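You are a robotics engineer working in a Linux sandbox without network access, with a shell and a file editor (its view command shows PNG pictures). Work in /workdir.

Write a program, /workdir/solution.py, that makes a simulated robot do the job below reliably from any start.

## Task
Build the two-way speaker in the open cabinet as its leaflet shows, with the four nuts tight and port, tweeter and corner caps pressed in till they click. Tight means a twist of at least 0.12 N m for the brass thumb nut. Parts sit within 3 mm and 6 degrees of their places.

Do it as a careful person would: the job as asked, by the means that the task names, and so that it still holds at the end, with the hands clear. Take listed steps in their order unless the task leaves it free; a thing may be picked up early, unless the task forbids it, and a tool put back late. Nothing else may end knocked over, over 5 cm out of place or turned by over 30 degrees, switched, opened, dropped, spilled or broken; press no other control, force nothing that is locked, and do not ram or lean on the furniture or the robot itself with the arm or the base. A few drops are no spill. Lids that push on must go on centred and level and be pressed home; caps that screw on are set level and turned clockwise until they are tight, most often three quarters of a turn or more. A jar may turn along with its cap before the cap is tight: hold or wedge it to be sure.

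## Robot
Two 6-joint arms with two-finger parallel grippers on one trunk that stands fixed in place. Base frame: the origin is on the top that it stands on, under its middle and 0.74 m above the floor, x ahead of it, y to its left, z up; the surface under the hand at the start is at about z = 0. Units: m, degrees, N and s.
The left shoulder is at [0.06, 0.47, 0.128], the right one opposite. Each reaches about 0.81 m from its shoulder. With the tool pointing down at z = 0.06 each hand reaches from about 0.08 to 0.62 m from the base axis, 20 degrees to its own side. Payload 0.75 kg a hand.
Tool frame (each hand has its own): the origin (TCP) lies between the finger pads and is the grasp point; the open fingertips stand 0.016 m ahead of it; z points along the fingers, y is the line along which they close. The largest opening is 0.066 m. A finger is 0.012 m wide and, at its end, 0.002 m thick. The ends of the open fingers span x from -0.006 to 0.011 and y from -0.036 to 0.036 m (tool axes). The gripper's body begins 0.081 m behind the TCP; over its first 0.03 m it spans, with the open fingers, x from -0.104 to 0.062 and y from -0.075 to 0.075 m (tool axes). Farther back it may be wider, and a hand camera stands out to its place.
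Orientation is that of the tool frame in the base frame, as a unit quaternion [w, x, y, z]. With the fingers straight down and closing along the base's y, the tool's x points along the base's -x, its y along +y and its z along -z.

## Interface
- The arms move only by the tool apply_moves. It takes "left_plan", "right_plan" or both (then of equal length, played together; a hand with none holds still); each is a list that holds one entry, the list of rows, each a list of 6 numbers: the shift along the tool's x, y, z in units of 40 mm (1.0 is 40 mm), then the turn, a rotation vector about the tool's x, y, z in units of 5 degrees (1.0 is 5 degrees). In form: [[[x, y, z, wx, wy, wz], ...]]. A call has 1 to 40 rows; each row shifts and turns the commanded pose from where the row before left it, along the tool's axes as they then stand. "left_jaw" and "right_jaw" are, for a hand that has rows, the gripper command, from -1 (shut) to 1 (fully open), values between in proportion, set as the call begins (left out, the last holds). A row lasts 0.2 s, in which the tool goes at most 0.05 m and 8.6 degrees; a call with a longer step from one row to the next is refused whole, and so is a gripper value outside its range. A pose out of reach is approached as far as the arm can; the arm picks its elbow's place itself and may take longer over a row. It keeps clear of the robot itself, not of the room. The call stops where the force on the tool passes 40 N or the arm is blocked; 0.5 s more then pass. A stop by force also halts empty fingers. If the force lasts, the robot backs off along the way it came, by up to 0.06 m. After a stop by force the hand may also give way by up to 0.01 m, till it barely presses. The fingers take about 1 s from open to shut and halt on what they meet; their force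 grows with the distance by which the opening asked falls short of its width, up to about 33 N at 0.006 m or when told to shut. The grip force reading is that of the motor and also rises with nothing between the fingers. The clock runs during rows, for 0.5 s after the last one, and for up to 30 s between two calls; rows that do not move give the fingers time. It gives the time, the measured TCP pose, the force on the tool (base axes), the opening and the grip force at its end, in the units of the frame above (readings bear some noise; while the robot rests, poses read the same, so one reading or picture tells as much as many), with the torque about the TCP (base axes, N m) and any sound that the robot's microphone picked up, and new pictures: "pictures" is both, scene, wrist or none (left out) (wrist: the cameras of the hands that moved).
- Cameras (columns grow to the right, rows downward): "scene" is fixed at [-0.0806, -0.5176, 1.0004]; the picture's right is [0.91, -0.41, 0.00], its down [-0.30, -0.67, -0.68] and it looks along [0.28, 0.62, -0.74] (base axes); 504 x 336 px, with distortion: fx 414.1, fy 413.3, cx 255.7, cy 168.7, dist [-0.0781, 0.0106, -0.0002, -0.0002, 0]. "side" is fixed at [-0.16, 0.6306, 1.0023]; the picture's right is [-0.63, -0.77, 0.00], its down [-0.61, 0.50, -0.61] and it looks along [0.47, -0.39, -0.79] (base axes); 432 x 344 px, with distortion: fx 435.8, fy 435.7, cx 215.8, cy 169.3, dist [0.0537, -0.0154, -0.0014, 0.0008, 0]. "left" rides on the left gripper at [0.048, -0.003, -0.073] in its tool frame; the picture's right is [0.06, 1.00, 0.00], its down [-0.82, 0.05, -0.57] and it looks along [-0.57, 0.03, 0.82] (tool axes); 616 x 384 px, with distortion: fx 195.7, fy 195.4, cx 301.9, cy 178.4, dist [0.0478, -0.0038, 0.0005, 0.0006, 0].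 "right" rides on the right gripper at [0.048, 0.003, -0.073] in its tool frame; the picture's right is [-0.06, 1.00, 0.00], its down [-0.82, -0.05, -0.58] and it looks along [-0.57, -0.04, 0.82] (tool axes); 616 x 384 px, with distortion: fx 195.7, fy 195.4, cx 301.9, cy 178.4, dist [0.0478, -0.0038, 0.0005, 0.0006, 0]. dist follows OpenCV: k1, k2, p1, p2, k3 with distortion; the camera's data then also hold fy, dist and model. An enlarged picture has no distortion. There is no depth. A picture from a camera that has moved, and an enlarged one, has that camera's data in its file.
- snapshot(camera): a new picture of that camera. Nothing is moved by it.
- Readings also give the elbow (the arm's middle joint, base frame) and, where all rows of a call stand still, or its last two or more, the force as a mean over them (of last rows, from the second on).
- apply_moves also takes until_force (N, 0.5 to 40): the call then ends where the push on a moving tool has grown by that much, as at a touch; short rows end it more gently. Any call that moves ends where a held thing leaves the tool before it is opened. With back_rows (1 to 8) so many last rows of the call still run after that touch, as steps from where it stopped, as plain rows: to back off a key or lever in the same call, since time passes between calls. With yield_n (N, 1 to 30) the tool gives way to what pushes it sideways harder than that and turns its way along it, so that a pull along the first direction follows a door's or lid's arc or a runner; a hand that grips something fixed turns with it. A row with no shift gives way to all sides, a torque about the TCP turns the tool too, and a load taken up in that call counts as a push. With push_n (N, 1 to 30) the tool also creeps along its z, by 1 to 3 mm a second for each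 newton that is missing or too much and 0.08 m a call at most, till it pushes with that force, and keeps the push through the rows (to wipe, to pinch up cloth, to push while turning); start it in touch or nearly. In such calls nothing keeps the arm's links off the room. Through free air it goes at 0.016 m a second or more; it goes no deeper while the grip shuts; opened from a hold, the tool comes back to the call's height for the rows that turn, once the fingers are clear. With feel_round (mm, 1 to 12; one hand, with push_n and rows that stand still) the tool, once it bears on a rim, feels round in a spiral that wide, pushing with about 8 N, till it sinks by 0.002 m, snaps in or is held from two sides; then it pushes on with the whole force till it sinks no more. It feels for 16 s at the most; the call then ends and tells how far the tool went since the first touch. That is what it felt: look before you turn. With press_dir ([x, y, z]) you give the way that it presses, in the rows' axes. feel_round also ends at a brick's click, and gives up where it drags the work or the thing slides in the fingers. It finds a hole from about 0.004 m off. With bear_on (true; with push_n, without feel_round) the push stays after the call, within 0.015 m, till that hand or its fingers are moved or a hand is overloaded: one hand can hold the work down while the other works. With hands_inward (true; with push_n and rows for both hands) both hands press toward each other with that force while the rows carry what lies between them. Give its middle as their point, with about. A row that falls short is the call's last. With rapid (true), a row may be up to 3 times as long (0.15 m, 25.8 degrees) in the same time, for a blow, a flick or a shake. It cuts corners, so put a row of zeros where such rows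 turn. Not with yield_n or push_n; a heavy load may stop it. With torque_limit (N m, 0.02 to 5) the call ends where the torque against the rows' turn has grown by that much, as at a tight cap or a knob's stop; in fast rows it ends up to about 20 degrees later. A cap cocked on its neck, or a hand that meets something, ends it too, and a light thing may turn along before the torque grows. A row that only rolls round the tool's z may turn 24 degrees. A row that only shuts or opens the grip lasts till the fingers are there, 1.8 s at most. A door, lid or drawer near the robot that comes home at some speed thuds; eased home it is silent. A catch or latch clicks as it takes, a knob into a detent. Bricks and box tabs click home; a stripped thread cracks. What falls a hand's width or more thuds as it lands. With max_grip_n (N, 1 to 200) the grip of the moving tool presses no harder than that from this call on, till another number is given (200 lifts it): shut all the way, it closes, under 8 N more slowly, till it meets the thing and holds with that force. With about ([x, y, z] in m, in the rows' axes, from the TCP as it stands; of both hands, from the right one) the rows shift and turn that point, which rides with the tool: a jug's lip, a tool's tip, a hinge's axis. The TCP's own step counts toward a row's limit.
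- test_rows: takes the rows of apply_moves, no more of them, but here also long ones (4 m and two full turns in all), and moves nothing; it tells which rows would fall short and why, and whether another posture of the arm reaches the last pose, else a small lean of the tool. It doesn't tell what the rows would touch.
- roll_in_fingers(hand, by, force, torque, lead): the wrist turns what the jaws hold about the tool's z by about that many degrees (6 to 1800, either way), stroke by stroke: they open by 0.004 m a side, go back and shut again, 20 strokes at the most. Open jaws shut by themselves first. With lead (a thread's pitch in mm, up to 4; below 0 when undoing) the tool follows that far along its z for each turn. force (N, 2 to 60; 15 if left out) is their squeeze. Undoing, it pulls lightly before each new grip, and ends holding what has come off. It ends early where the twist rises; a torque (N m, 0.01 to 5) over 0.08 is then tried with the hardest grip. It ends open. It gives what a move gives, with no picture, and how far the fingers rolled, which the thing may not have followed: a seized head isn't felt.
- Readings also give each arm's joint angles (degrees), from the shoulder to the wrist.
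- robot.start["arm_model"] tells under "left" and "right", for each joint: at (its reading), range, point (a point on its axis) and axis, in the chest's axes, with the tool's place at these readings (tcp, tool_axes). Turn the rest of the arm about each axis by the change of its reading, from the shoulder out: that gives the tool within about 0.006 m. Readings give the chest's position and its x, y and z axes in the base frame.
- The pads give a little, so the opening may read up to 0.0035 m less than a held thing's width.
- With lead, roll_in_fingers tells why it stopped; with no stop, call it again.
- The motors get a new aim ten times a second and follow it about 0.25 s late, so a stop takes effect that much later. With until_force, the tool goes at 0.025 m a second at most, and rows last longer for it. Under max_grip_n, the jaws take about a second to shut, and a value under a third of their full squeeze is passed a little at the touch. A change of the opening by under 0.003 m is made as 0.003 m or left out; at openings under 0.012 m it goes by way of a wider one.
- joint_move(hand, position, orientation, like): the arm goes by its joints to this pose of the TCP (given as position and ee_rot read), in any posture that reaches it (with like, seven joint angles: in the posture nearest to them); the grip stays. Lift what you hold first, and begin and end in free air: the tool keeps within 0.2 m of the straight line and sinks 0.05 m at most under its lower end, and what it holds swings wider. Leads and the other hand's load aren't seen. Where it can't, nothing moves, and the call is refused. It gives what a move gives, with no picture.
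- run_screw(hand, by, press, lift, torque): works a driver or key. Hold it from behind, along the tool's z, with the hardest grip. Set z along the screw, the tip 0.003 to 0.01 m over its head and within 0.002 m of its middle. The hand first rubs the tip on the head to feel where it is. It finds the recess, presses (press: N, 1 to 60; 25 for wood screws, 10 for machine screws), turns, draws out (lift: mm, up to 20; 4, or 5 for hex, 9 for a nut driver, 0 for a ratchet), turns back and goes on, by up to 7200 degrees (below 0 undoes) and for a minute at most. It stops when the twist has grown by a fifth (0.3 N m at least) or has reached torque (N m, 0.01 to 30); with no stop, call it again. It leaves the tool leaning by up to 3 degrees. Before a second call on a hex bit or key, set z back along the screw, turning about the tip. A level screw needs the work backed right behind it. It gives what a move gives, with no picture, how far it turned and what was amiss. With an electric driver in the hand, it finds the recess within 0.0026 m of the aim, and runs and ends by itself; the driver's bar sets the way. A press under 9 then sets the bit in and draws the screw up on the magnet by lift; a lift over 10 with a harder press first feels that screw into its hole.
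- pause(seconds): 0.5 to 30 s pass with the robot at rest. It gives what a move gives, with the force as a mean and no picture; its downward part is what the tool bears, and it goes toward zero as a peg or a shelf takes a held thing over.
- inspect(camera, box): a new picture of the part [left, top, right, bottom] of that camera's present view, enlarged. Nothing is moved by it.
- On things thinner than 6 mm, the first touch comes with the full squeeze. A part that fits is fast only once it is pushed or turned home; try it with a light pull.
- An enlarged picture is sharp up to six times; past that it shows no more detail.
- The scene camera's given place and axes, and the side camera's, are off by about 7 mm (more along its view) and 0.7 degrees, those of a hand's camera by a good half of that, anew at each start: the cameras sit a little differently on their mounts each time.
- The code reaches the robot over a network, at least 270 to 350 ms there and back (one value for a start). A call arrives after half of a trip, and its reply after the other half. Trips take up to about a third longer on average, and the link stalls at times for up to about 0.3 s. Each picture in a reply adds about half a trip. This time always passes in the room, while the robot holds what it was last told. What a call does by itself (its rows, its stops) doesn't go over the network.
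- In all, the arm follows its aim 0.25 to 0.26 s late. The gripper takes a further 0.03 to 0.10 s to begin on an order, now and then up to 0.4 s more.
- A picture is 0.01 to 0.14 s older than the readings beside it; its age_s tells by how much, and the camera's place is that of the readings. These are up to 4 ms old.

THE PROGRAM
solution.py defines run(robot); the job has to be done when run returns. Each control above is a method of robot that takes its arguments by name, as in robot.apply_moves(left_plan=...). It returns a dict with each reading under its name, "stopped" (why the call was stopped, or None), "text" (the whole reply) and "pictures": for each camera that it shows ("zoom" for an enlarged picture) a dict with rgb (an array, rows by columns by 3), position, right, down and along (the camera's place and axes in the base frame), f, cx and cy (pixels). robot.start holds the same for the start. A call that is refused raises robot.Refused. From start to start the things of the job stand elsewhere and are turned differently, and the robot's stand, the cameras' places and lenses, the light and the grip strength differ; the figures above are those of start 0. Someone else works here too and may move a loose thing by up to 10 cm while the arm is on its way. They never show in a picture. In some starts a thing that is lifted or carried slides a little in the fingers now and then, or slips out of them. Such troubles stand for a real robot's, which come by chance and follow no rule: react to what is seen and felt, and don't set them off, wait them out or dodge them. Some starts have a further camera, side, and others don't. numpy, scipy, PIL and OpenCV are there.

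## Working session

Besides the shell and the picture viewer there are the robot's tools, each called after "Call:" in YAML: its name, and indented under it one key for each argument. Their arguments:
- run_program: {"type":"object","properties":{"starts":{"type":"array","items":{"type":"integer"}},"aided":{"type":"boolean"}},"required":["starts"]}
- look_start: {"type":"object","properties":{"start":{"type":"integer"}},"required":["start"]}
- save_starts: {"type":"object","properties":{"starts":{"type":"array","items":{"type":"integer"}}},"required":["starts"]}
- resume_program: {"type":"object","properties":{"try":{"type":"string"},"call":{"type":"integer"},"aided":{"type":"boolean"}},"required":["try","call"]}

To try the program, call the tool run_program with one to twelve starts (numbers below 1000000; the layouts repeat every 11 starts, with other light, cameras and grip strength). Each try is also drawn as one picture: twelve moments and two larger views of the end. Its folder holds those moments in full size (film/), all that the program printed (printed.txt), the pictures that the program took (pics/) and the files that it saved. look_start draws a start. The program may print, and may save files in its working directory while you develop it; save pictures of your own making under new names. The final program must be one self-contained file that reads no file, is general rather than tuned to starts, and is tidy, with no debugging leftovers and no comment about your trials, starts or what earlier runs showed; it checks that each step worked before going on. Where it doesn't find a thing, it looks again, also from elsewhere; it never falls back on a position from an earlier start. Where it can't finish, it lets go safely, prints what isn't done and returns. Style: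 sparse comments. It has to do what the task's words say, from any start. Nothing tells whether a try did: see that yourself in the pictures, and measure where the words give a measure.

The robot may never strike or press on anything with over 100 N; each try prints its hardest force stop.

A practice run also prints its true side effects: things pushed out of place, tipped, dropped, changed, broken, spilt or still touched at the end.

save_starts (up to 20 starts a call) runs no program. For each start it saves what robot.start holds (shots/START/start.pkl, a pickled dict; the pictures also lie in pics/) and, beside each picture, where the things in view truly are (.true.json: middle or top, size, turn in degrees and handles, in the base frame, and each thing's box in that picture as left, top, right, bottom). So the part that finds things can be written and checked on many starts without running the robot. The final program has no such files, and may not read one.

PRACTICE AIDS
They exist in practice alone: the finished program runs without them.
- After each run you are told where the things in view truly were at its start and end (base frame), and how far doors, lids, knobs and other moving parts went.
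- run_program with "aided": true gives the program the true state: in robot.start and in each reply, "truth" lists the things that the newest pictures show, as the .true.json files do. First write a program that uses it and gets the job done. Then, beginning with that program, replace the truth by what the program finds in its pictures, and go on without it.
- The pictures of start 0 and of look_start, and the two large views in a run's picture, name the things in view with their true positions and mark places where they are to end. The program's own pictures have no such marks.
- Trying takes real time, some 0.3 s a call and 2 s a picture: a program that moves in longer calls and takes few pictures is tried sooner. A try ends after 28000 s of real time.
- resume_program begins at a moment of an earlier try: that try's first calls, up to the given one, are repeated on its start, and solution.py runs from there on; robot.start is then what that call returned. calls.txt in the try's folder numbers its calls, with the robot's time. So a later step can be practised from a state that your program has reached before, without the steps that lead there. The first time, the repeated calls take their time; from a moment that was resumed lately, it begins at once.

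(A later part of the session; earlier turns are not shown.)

View /tmp/m.png

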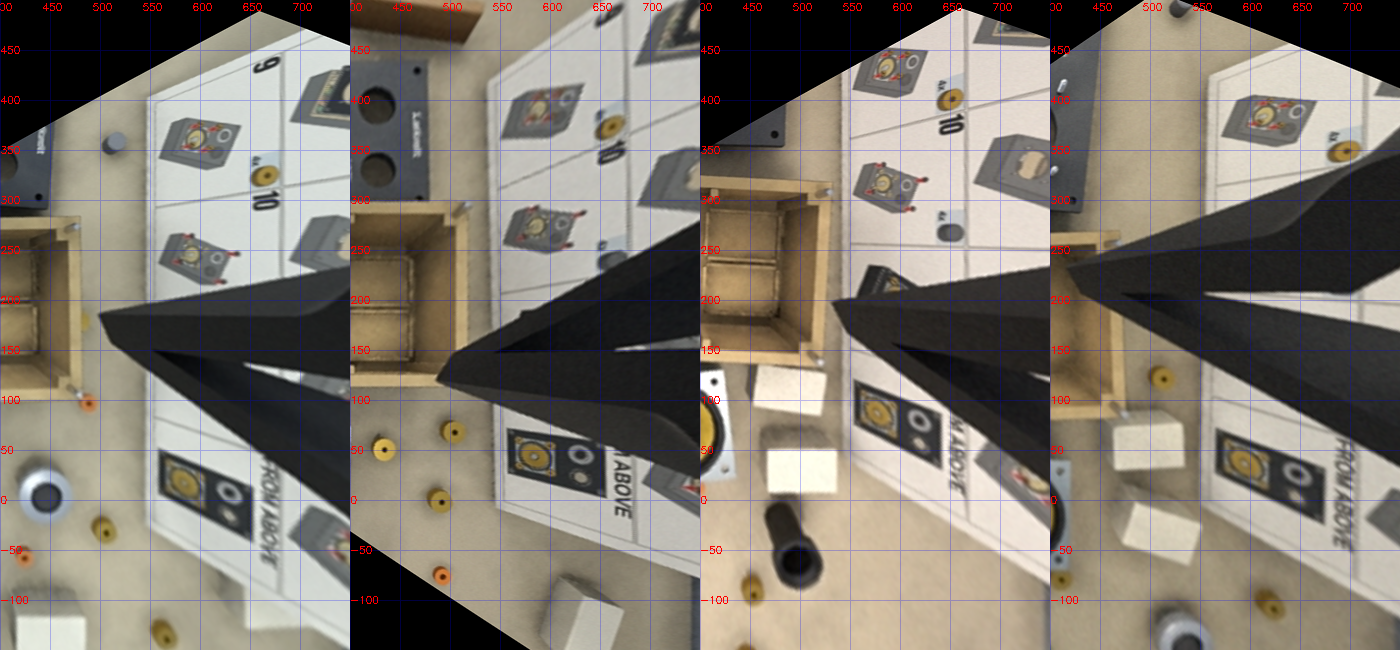

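```bash
cd /workdir; ls dev runs; cat dev/explib.py dev/v0.py
```

```text
dev:
e1.py
e2.py
e3.py
explib.py
kin.py
v0.py
v1.py

runs:
002_start7
003_start7
004_start7
005_start7
006_start10
006_start4
006_start7
006_start8
import numpy as np, cv2, pickle, time
from scipy.spatial.transform import Rotation as Rot
np.set_printoptions(precision=4, suppress=True, linewidth=200)
def q2R(q): return Rot.from_quat([q[1],q[2],q[3],q[0]]).as_matrix()
def R2q(R):
    q=Rot.from_matrix(R).as_quat(); return [float(q[3]),float(q[0]),float(q[1]),float(q[2])]
DOWN=np.diag([-1.,1.,-1.])
def down(yaw=0,pitch=0):
    return Rot.from_euler('z',yaw,degrees=True).as_matrix()@DOWN@Rot.from_euler('y',pitch,degrees=True).as_matrix()
LOG=[]
class Arm:
    def __init__(s,robot,side):
        s.robot=robot; s.side=side; s.r=robot.start; s.cp,s.cR=s.p.copy(),s.R.copy()
    @property
    def p(s): return np.array(s.r[s.side+'_position'])
    @property
    def R(s): return q2R(s.r[s.side+'_ee_rot'])
    @property
    def q(s): return np.array(s.r[s.side+'_joint angles'])
    def rows(s,p,R,v=0.04,w=7.,n=None):
        rv=Rot.from_matrix(s.cR.T@R).as_rotvec(); d=p-s.cp
        n=n or max(1,int(np.ceil(max(np.linalg.norm(d)/v,np.degrees(np.linalg.norm(rv))/w))))
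        out=[]; Rk=s.cR
        for k in range(n):
            out.append([float(x) for x in np.r_[Rk.T@d/n/0.04,np.degrees(rv)/n/5]])
            Rk=Rk@Rot.from_rotvec(rv/n).as_matrix()
        return out
    def go(s,p=None,R=None,jaw=None,hold=0,v=0.04,w=7.,n=None,quiet=False,**kw):
        p=s.cp if p is None else np.array(p,float); R=s.cR if R is None else R
        rows=s.rows(p,R,v,w,n)+[[0]*6]*hold
        a={s.side+'_plan':[rows]}
        if jaw is not None: a[s.side+'_jaw']=jaw
        t=time.time()
        s.r=s.robot.apply_moves(**a,**kw); s.cp,s.cR=p,R
        if not quiet: print('go',p,'err mm',((s.p-p)*1000).round(1),'deg',np.degrees(Rot.from_matrix(s.R@R.T).as_rotvec()).round(2),'F',s.r[s.side+'_ft_force'],'q',s.q,s.r['stopped'],'t',s.r['time'],'rt %.1f'%(time.time()-t))
        return s.r
    def pic(s,name,box=None,cam=None):
        t=time.time()
        r=s.robot.snapshot(camera=cam or s.side) if box is None else s.robot.inspect(camera=cam or s.side,box=box)
        p=list(r['pictures'].values())[0]
        cv2.imwrite(name+'.png',p['rgb'][:,:,::-1])
        pickle.dump(dict(pic=p,r={k:v for k,v in s.r.items() if k!='pictures'},truth=r.get('truth'),side=s.side),open(name+'.pkl','wb'))
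        print('pic',name,p['rgb'].shape,p['f'],p['cx'],p['cy'],'rt %.1f'%(time.time()-t))
        return p
def proj(p,P):
    Rc=np.array([p['right'],p['down'],p['along']]); X=Rc@(np.array(P)-p['position']); x=X[:2]/X[2]
    k=p.get('dist',[0,0]); r2=x@x; x=x*(1+k[0]*r2+k[1]*r2*r2)
    return np.array([p['f']*x[0]+p['cx'],p['f']*x[1]+p['cy']])
def zoom_at(A,name,P,w=154):
    p=A.robot.snapshot(camera=A.side)['pictures'][A.side]
    u,v=proj(p,P); h=w*384/616
    u=np.clip(u,w/2,616-w/2); v=np.clip(v,h/2,384-h/2)
    A.pic(name,[int(u-w/2),int(v-h/2),int(u+w/2),int(v+h/2)])
def aim(A,P,yaw,pitch,d,back=0.0):
    R=down(yaw,pitch)
    A.go(np.array(P)-R[:,2]*d-R[:,0]*back,R)
import numpy as np, cv2, pickle
from scipy.spatial.transform import Rotation as Rot
np.set_printoptions(precision=4, suppress=True, linewidth=200)
def pose(R=None,p=(0,0,0)):
    T=np.eye(4); T[:3,3]=p
    if R is not None: T[:3,:3]=R
    return T
def rot(v): return Rot.from_rotvec(v).as_matrix()
def rz(d): return rot([0,0,np.radians(d)])
def inv(T): return pose(T[:3,:3].T,-T[:3,:3].T@T[:3,3])
def app(T,P): return P@T[:3,:3].T+T[:3,3]
class View:
    def __init__(s,p):
        s.rgb=p['rgb']; s.img=p['rgb'].astype(np.float32)
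        s.f=np.array([p['f'],p.get('fy',p['f'])]); s.c=np.array([p['cx'],p['cy']],float)
        s.k=np.array(p.get('dist',np.zeros(5)),float)
        U,_,V=np.linalg.svd(np.array([p['right'],p['down'],p['along']]).T)
        s.T=pose(U@V,p['position']); s.h,s.w=s.rgb.shape[:2]
    def px(s,X):
        z=np.maximum(X[...,2],1e-3); x=X[...,0]/z; y=X[...,1]/z; r=np.minimum(x*x+y*y,6); k=s.k
        g=1+k[0]*r+k[1]*r*r
        return np.stack([x*g+2*k[2]*x*y+k[3]*(r+2*x*x),y*g+k[2]*(r+2*y*y)+2*k[3]*x*y],-1)*s.f+s.c
    def ray(s,uv):
        uv=np.asarray(uv,float); x=(uv-s.c)/s.f
        for _ in range(8):
            X=np.concatenate([x,np.ones(x.shape[:-1]+(1,))],-1); x=x+(uv-s.px(X))/s.f*0.85
        return np.concatenate([x,np.ones(x.shape[:-1]+(1,))],-1)
def load(f):
    d=pickle.load(open(f,'rb')); v=View(d['pic']); v.r=d['r']; v.side=d['side']; v.truth=d.get('truth'); return v
def ortho(v,T,z,x0,x1,y0,y1,res,grid=0.01,plane='z'):
    xs=np.arange(x0,x1,res); ys=np.arange(y1,y0,-res); X,Y=np.meshgrid(xs,ys); Z=np.full_like(X,z)
    P=np.stack({'z':[X,Y,Z],'x':[Z,X,Y],'y':[X,Z,Y]}[plane],-1)
    uv=v.px(app(T,P)).astype(np.float32)
    im=cv2.remap(v.rgb,uv[...,0],uv[...,1],cv2.INTER_CUBIC)[:,:,::-1].copy()
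    if grid:
        ov=im.copy()
        for g in np.arange(np.ceil(x0/grid),x1/grid):
            u=int(round((g*grid-x0)/res)); cv2.line(ov,(u,0),(u,im.shape[0]),(255,0,0),1); cv2.putText(im,str(int(round(g*grid*1000))),(u-8,10),0,0.33,(0,0,255),1); cv2.putText(ov,str(int(round(g*grid*1000))),(u-8,10),0,0.33,(0,0,255),1)
        for g in np.arange(np.ceil(y0/grid),y1/grid):
            u=int(round((y1-g*grid)/res)); cv2.line(ov,(0,u),(im.shape[1],u),(255,0,0),1); cv2.putText(im,str(int(round(g*grid*1000))),(0,u+3),0,0.33,(0,0,255),1); cv2.putText(ov,str(int(round(g*grid*1000))),(0,u+3),0,0.33,(0,0,255),1)
        im=cv2.addWeighted(im,0.75,ov,0.25,0)
    return im
```

```bash
cd /workdir; cat dev/v1.py dev/kin.py; cat /tmp/mont.py; ls runs/005_start7 | head -100
```

```text
from v0 import *
from scipy.optimize import least_squares
LUM=(.33,.34,.33); YEL=(.9,.3,-1.2); 
def line(a,b,side,ch,step=0.004,g=0):
    a,b=np.array(a,float),np.array(b,float); n=max(2,int(np.linalg.norm(b-a)/step)) if isinstance(step,float) else step
    t=(np.arange(n)+.5)/n; P=a+t[:,None]*(b-a); d=(b-a)/np.linalg.norm(b-a)
    return np.c_[P,np.tile(np.r_[d,side,ch,g],(n,1))]
def rect(hx,hy,z,ch,c=(0,0),step=0.004,trim=0.0,g=0):
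    out=[]
    st=(step,step) if isinstance(step,float) else step
    for s in(-1,1):
        out.append(line([c[0]-hx+trim,c[1]+s*hy,z],[c[0]+hx-trim,c[1]+s*hy,z],[0,-s,0],ch,st[0],g))
        out.append(line([c[0]+s*hx,c[1]-hy+trim,z],[c[0]+s*hx,c[1]+hy-trim,z],[-s,0,0],ch,st[1],g))
    return np.vstack(out)
def ring(r,z,ch,c=(0,0),n=32,g=0):
    a=np.arange(n)*2*np.pi/n; u=np.c_[np.cos(a),np.sin(a),0*a]
    return np.c_[u*r+[c[0],c[1],z],-u[:,1],u[:,0],0*a,-u,np.tile(np.r_[ch,g],(n,1))]
def darkmask(v):
    g=cv2.GaussianBlur(v.img.max(2),(0,0),1); m=(g<48).astype(np.uint8)
    m=cv2.morphologyEx(m,cv2.MORPH_OPEN,np.ones((3,3)))
    m[:int(v.c[1]-0.25*v.f[1]) if v.c[1]-0.25*v.f[1]>0 else 0]=0
    return cv2.dilate(m,np.ones((7,7)))
def geom(v,T,E):
    X=app(T,E[:,:3]); u=v.px(X); t=v.px(X+1e-4*E[:,3:6]@T[:3,:3].T)-u; s=v.px(X+1e-4*E[:,6:9]@T[:3,:3].T)-u
    t/=np.linalg.norm(t,axis=1)[:,None]+1e-12; n=np.c_[-t[:,1],t[:,0]]; n*=np.sign((n*s).sum(1))[:,None]
    ok=(X[:,2]>.02)&(u[:,0]>2)&(u[:,0]<v.w-3)&(u[:,1]>2)&(u[:,1]<v.h-3)
    ui=np.clip(u,0,[v.w-1,v.h-1]).astype(int); ok&=v.mask[ui[:,1],ui[:,0]]==0
    return u,t,n,ok
def search(v,T,E,L,sig=0.8):
    u,t,n,ok=geom(v,T,E); d=np.arange(-L-2,L+3.)
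    img=cv2.GaussianBlur(v.img,(0,0),sig); pr=0
    for k in(-1.5,0,1.5):
        m=(u[:,None]+d[None,:,None]*n[:,None]+k*t[:,None]).astype(np.float32)
        pr=pr+cv2.remap(img,m[...,0],m[...,1],cv2.INTER_LINEAR,borderMode=cv2.BORDER_REPLICATE)/3
    g=(pr[:,2:]-pr[:,:-2]); s=(g*E[:,None,9:12]).sum(2); un=~E[:,9:12].any(1); s[un]=np.linalg.norm(g[un],axis=2)/1.7
    w=np.exp(-0.5*(d[2:-2]/(L*0.8))**2); pk=(s[:,1:-1]>=s[:,2:])&(s[:,1:-1]>=s[:,:-2])
    sc=np.sqrt(np.maximum(s[:,1:-1],0))*pk*w; j=sc.argmax(1)+1; i=np.arange(len(E))
    a,b,c=s[i,j-1],s[i,j],s[i,j+1]; off=d[j+1]+0.5*(a-c)/np.minimum(a-2*b+c,-1e-6)
    good=ok&(b>3)&(sc.max(1)>0)
    return u+off[:,None]*n,n,good,ok
def upd(T,x): return T@pose(rot(x[3:]),x[:3])
def refine(v,T,E,Ls=(10,6,4,3,3),prior=(0.02,0.1)):
    for L in Ls:
        q,n,good,ok=search(v,T,E,L)
        if good.sum()<8: return T,0,0
        f=lambda x: np.r_[((v.px(app(upd(T,x),E[good,:3]))-q[good])*n[good]).sum(1),x[:3]/prior[0],x[3:]/prior[1]]
        x=least_squares(f,np.zeros(6),loss='cauchy',f_scale=max(.4,L/6),x_scale=[1e-3]*3+[1e-2]*3,max_nfev=12).x; T=upd(T,x)
    r=((v.px(app(T,E[:,:3]))-q)*n).sum(1)
    return T,(good&(abs(r)<0.8)).sum(),ok.sum()
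def glob(v,T,E,sp=0.012,sr=0.07,N=400,keep=6,seed=0):
    rng=np.random.default_rng(seed); img=cv2.GaussianBlur(v.img,(0,0),2.5*max(1,v.f[0]/300)); h=3*max(1,v.f[0]/300)
    def score(T):
        u,t,n,ok=geom(v,T,E); a=(u+h*n).astype(np.float32)[None]; b=(u-h*n).astype(np.float32)[None]
        g=(cv2.remap(img,a,None,1,borderMode=1)-cv2.remap(img,b,None,1,borderMode=1))[0]
        s=(g*E[:,9:12]).sum(1); un=~E[:,9:12].any(1); s[un]=np.linalg.norm(g[un],axis=1)/3
        return (np.tanh(s/12)*ok).sum()
    pop=[(score(T),T)]
    for it,k in enumerate((1,.5,.3,.2)):
        for _ in range(N*(3 if it==0 else 1)):
            b=T if it==0 else pop[rng.integers(min(len(pop),12))][1]
            Tn=pose(rot(rng.normal(size=3)*sr*k),rng.normal(size=3)*sp*k)@b; pop.append((score(Tn),Tn))
        pop.sort(key=lambda a:-a[0]); pop=pop[:12]
    return max((refine(v,t,E) for _,t in pop[:keep]),key=lambda a:a[1])
def draw(v,T,E,sc=1):
    im=cv2.resize(v.rgb[:,:,::-1].copy(),None,fx=sc,fy=sc,interpolation=cv2.INTER_CUBIC); u,t,n,ok=geom(v,T,E)
    for p,o in zip(u,ok):
        if o: cv2.circle(im,(int((p[0]+.5)*sc*16-8),int((p[1]+.5)*sc*16-8)),14,(0,0,255),-1,cv2.LINE_AA,4)
    return im
def tile(ims,nc):
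    h=max(i.shape[0] for i in ims); w=max(i.shape[1] for i in ims); M=np.zeros((-(-len(ims)//nc)*h,nc*w,3),np.uint8)
    for k,i in enumerate(ims): M[k//nc*h:k//nc*h+i.shape[0],k%nc*w:k%nc*w+i.shape[1]]=i
    cv2.imwrite('/tmp/m.png',M)
def bundle(model,par,free,views,Ts,vis=None,Ls=(5,4,3,2,2),mm=0.0008):
    names=list(free); x0=np.array([par[k] for k in names])
    for L in Ls:
        E=model(par); obs=[]
        for v,T in zip(views,Ts):
            z=max(np.median(app(T,E[:,:3])[:,2]),.05)
            Lp=int(max(2,min(L*v.f[0]/z*mm/2,25)))
            q,n,good,ok=search(v,T,E,Lp)
            if vis: good&=vis(E,inv(T)[:3,3],par)
            obs.append((q,n,good))
        def f(x):
            p=dict(par); p.update(zip(names,x[:len(names)])); E=model(p); r=[]
            for k,(v,T,(q,n,g)) in enumerate(zip(views,Ts,obs)):
                d=x[len(names)+6*k:][:6]
                r.append(((v.px(app(upd(T,d),E[g,:3]))-q[g])*n[g]).sum(1)); r.append(d*30)
            r.append((x[:len(names)]-x0)*300)
            return np.concatenate(r)
        s=least_squares(f,np.r_[[par[k] for k in names],np.zeros(6*len(views))],loss='cauchy',f_scale=.5,x_scale=1e-3,max_nfev=8)
        par.update(zip(names,s.x)); Ts=[upd(T,s.x[len(names)+6*k:][:6]) for k,T in enumerate(Ts)]
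    sd=np.sqrt(np.diag(np.linalg.inv(s.jac.T@s.jac)))*.5
    print('med res',np.median(abs(s.fun)),' '.join(f'{k}={par[k]*1000:.2f}({e*1000:.2f})' for k,e in zip(names,sd)))
    return par,Ts
def sil(r,z0,z1,c,cam,ch,n=4,g=0,r1=None):
    d=np.array(cam[:2])-c; D=np.linalg.norm(d); a=np.arctan2(d[1],d[0]); b=np.arccos(min(r/max(D,1e-6),1)); out=[]
    for s in(-1,1):
        u=np.array([np.cos(a+s*b),np.sin(a+s*b)]); p=c+r*u; p1=c+(r1 or r)*u
        out.append(line([*p,z0],[*p1,z1],[*-u,0],ch,n,g))
    return np.vstack(out)
from v1 import *
def ax(k,a):
    c,s=np.cos(a),np.sin(a); i,j=(k+1)%3,(k+2)%3; R=np.eye(3); R[i,i]=R[j,j]=c; R[i,j]=-s; R[j,i]=s; return R
def frames(q,m):
    # q: six angles rad; m=+1 left, -1 right
    R=ax(2,-m*q[0]); p0=np.array([.06,.47*m,.128]); A=[np.array([0,0,-m*1.]),R[:,1]]; P=[p0,p0]
    R=R@ax(1,q[1]); p=p0+R@[.06,0,.3]; A.append(R[:,1]); P.append(p)
    R=R@ax(1,q[2]); A.append(-m*R[:,2]); p=p+R@[0,0,.3]; P.append(p)
    R=R@ax(2,-m*q[3]); A.append(R[:,1]); P.append(p)
    R=R@ax(1,q[4]); A.append(-m*R[:,2]); P.append(p)
    R=R@ax(2,-m*q[5]); return pose(R,p+R[:,2]*.2),np.array(A),np.array(P)
def fk(q,m): return frames(q,m)[0]
def err(T,G): return np.r_[G[:3,3]-T[:3,3],Rot.from_matrix(G[:3,:3]@T[:3,:3].T).as_rotvec()]
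def ik(G,q,m):
    for _ in range(8):
        T,A,P=frames(q,m); J=np.r_[np.cross(A,T[:3,3]-P).T,A.T]; q=q+np.linalg.solve(J,err(T,G))
    return q
def q2R(q): return Rot.from_quat([q[1],q[2],q[3],q[0]]).as_matrix()
L_=np.array(LUM); Y_=np.array(YEL)
def cabinet():
    E=[rect(.0699,.1098,.08,YEL,trim=.012,step=(16,24)),rect(.061,.101,.08,-L_,trim=.012,step=(16,24))]
    for s in(-1,1):
        E.append(ring(.0062,.012,-Y_,(s*.039,-.048),12,1))
        E.append(rect(.0211,.0331,.0146,-L_,(s*.026,.06),(4,6),.003,1)); E.append(rect(.0242,.0362,.0146,L_,(s*.026,.06),(4,6),.005,1))
    return np.vstack(E)
def cvis(E,c):
    t=(.08-E[:,2])/(c[2]-E[:,2]); X=E[:,:3]+t[:,None]*(c-E[:,:3])
    return (E[:,12]!=1)|((abs(X[:,0])<.06)&(abs(X[:,1])<.1))
import sys,cv2,numpy as np
out=sys.argv[1]; nc=int(sys.argv[2]); sc=float(sys.argv[3]); fs=sys.argv[4:]
ims=[cv2.imread(f) for f in fs]
ims=[cv2.resize(i,None,fx=sc,fy=sc,interpolation=cv2.INTER_CUBIC if sc>1 else cv2.INTER_AREA) for i in ims]
h=max(i.shape[0] for i in ims); w=max(i.shape[1] for i in ims)
nr=(len(ims)+nc-1)//nc
M=np.zeros((nr*h,nc*w,3),np.uint8)
for k,i in enumerate(ims):
    y,x=(k//nc)*h,(k%nc)*w
    M[y:y+i.shape[0],x:x+i.shape[1]]=i
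    cv2.putText(M,fs[k].split('/')[-1][:-4],(x+3,y+14),0,0.45,(0,0,255),1)
cv2.imwrite(out,M)
baf0.pkl
baf0.png
baf0z.pkl
baf0z.png
baf1.pkl
baf1.png
baf1z.pkl
baf1z.png
baf2.pkl
baf2.png
baf2z.pkl
baf2z.png
baf3.pkl
baf3.png
baf3z.pkl
baf3z.png
baf4.pkl
baf4.png
baf4z.pkl
baf4z.png
baf5.pkl
baf5.png
baf5z.pkl
baf5z.png
baf6.pkl
baf6.png
baf6z.pkl
baf6z.png
blk0.pkl
blk0.png
blk0z.pkl
blk0z.png
cab0.pkl
cab0.png
cab0z.pkl
cab0z.png
cab1.pkl
cab1.png
cab10.pkl
cab10.png
cab10z.pkl
cab10z.png
cab11.pkl
cab11.png
cab11z.pkl
cab11z.png
cab1z.pkl
cab1z.png
cab2.pkl
cab2.png
cab2z.pkl
cab2z.png
cab3.pkl
cab3.png
cab3z.pkl
cab3z.png
cab4.pkl
cab4.png
cab4z.pkl
cab4z.png
cab5.pkl
cab5.png
cab5z.pkl
cab5z.png
cab6.pkl
cab6.png
cab6z.pkl
cab6z.png
cab7.pkl
cab7.png
cab7z.pkl
cab7z.png
cab8.pkl
cab8.png
cab8z.pkl
cab8z.png
cab9.pkl
cab9.png
cab9z.pkl
cab9z.png
cabs1.pkl
cabs1.png
cabs2.pkl
cabs2.png
cabs3.pkl
cabs3.png
cabs4.pkl
cabs4.png
cabs4b.pkl
cabs4b.png
calls.txt
cap0.pkl
cap0.png
cap0z.pkl
cap0z.png
film
film.png
nut0.pkl
nut0.png
nut0z.pkl
```

View /workdir/start0/pics/000_scene.png

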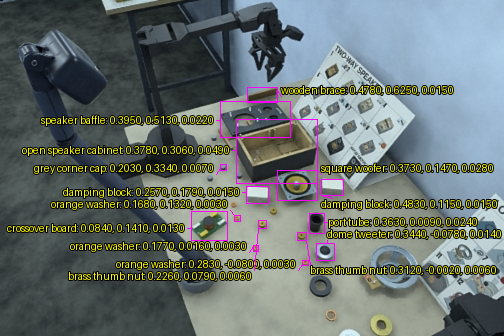

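```bash
cd /workdir; ls runs/005_start7 | tail -n +100 | tr '\n' ' '; cd runs/005_start7; python3 /tmp/mont.py /tmp/m.png 3 0.9 xo0z.png xo1z.png cap0z.png wash0z.png woof0z.png woof1z.png port0z.png port1z.png tw0z.png nut0z.png blk0z.png baf2z.png; cat /workdir/dev/e2.py | head -60
```

```text
nut0z.pkl nut0z.png pics port0.pkl port0.png port0z.pkl port0z.png port1.pkl port1.png port1z.pkl port1z.png printed.txt solution.py tw0.pkl tw0.png tw0z.pkl tw0z.png wash0.pkl wash0.png wash0z.pkl wash0z.png woof0.pkl woof0.png woof0z.pkl woof0z.png woof1.pkl woof1.png woof1z.pkl woof1z.png xo0.pkl xo0.png xo0z.pkl xo0z.png xo1.pkl xo1.png xo1z.pkl xo1z.png def run(robot):
    L=Arm(robot,'left'); Rr=Arm(robot,'right')
    C=np.array([0.335,0.198,0.08])
    for i,(dx,dy,z,yaw,pit) in enumerate([(0,0,0.26,0,25),(0.0,0,0.2,0,20),(0.03,0,0.16,0,10),(-0.06,0,0.16,0,10),(0,0.02,0.2,90,20),(0,0.0,0.16,90,0),(0,0,0.2,-90,20),(0,0,0.16,-90,0),(0,0,0.2,-180,20),(0,0,0.16,-180,0),(-0.04,0.04,0.2,-135,15),(0,0,0.2,-45,15)]):
        L.go([C[0]+dx,C[1]+dy,z],down(yaw,pit)); L.pic(f'cab{i}'); L.pic(f'cab{i}z',[170,0,440,168])
        if i==2: L.pic('cabs1',[160,0,300,88]); L.pic('cabs2',[310,0,450,88])
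        if i==3: L.pic('cabs3',[220,0,380,100])
        if i==5: L.pic('cabs4',[240,100,360,176]);L.pic('cabs4b',[240,150,360,226])
    B=np.array([0.336,0.366,0.02])
    for i,(dx,dy,z,yaw,pit) in enumerate([(0,0,0.2,0,20),(0.04,0,0.12,0,10),(-0.04,0,0.12,0,10),(0,0.02,0.15,-90,10),(0,0.0,0.15,-180,10),(0,0.0,0.15,-90,0),(0,0.0,0.17,60,10)]):
        L.go([B[0]+dx,B[1]+dy,z],down(yaw,pit)); L.pic(f'baf{i}'); L.pic(f'baf{i}z',[170,0,440,168])
    L.go([0.3,0.35,0.22],down(-90))
    P=[0.108,0.225,0.01]
    aim(L,[0.108,0.225,0.04],-90,0,0.05); L.pic('xo0'); zoom_at(L,'xo0z',P,200)
    aim(L,[0.108,0.225,0.04],-180,15,0.05); L.pic('xo1'); zoom_at(L,'xo1z',P,200)
    P=[0.119,0.305,0.007]
    aim(L,[0.119,0.305,0.04],-120,0,0.02); L.pic('cap0'); zoom_at(L,'cap0z',P,120)
    L.go([0.15,0.2,0.2],down(-90))
    P=[0.151,0.115,0.003]
    aim(L,P,-90,0,0.045); L.pic('wash0'); zoom_at(L,'wash0z',P,120)
    L.go([0.15,0.15,0.2],down(-90))
    P=[0.248,0.034,0.04]
    aim(L,P,-90,15,0.09); L.pic('woof0'); zoom_at(L,'woof0z',P,240)
    L.go([0.15,0.10,0.07],down(-40,-10)); L.pic('woof1'); zoom_at(L,'woof1z',P,200)
    L.go([0.2,0.2,0.25],down(-60))
    Rr.go([0.35,-0.2,0.2],down(45))
    P=[0.357,-0.113,0.03]
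    aim(Rr,P,45,10,0.06); Rr.pic('port0'); zoom_at(Rr,'port0z',P,160)
    Rr.go([0.32,-0.17,0.07],down(60,-15)); Rr.pic('port1'); zoom_at(Rr,'port1z',P,160)
    Rr.go([0.35,-0.15,0.15],down(45))
    P=[0.439,0.018,0.014]
    aim(Rr,P,60,-20,0.07); Rr.pic('tw0'); zoom_at(Rr,'tw0z',P,160)
    P=[0.5,-0.023,0.006]
    aim(Rr,P,60,-20,0.07); Rr.pic('nut0'); zoom_at(Rr,'nut0z',P,110)
    P=[0.441,-0.107,0.02]
    aim(Rr,P,45,0,0.07); Rr.pic('blk0'); zoom_at(Rr,'blk0z',P,200)
```

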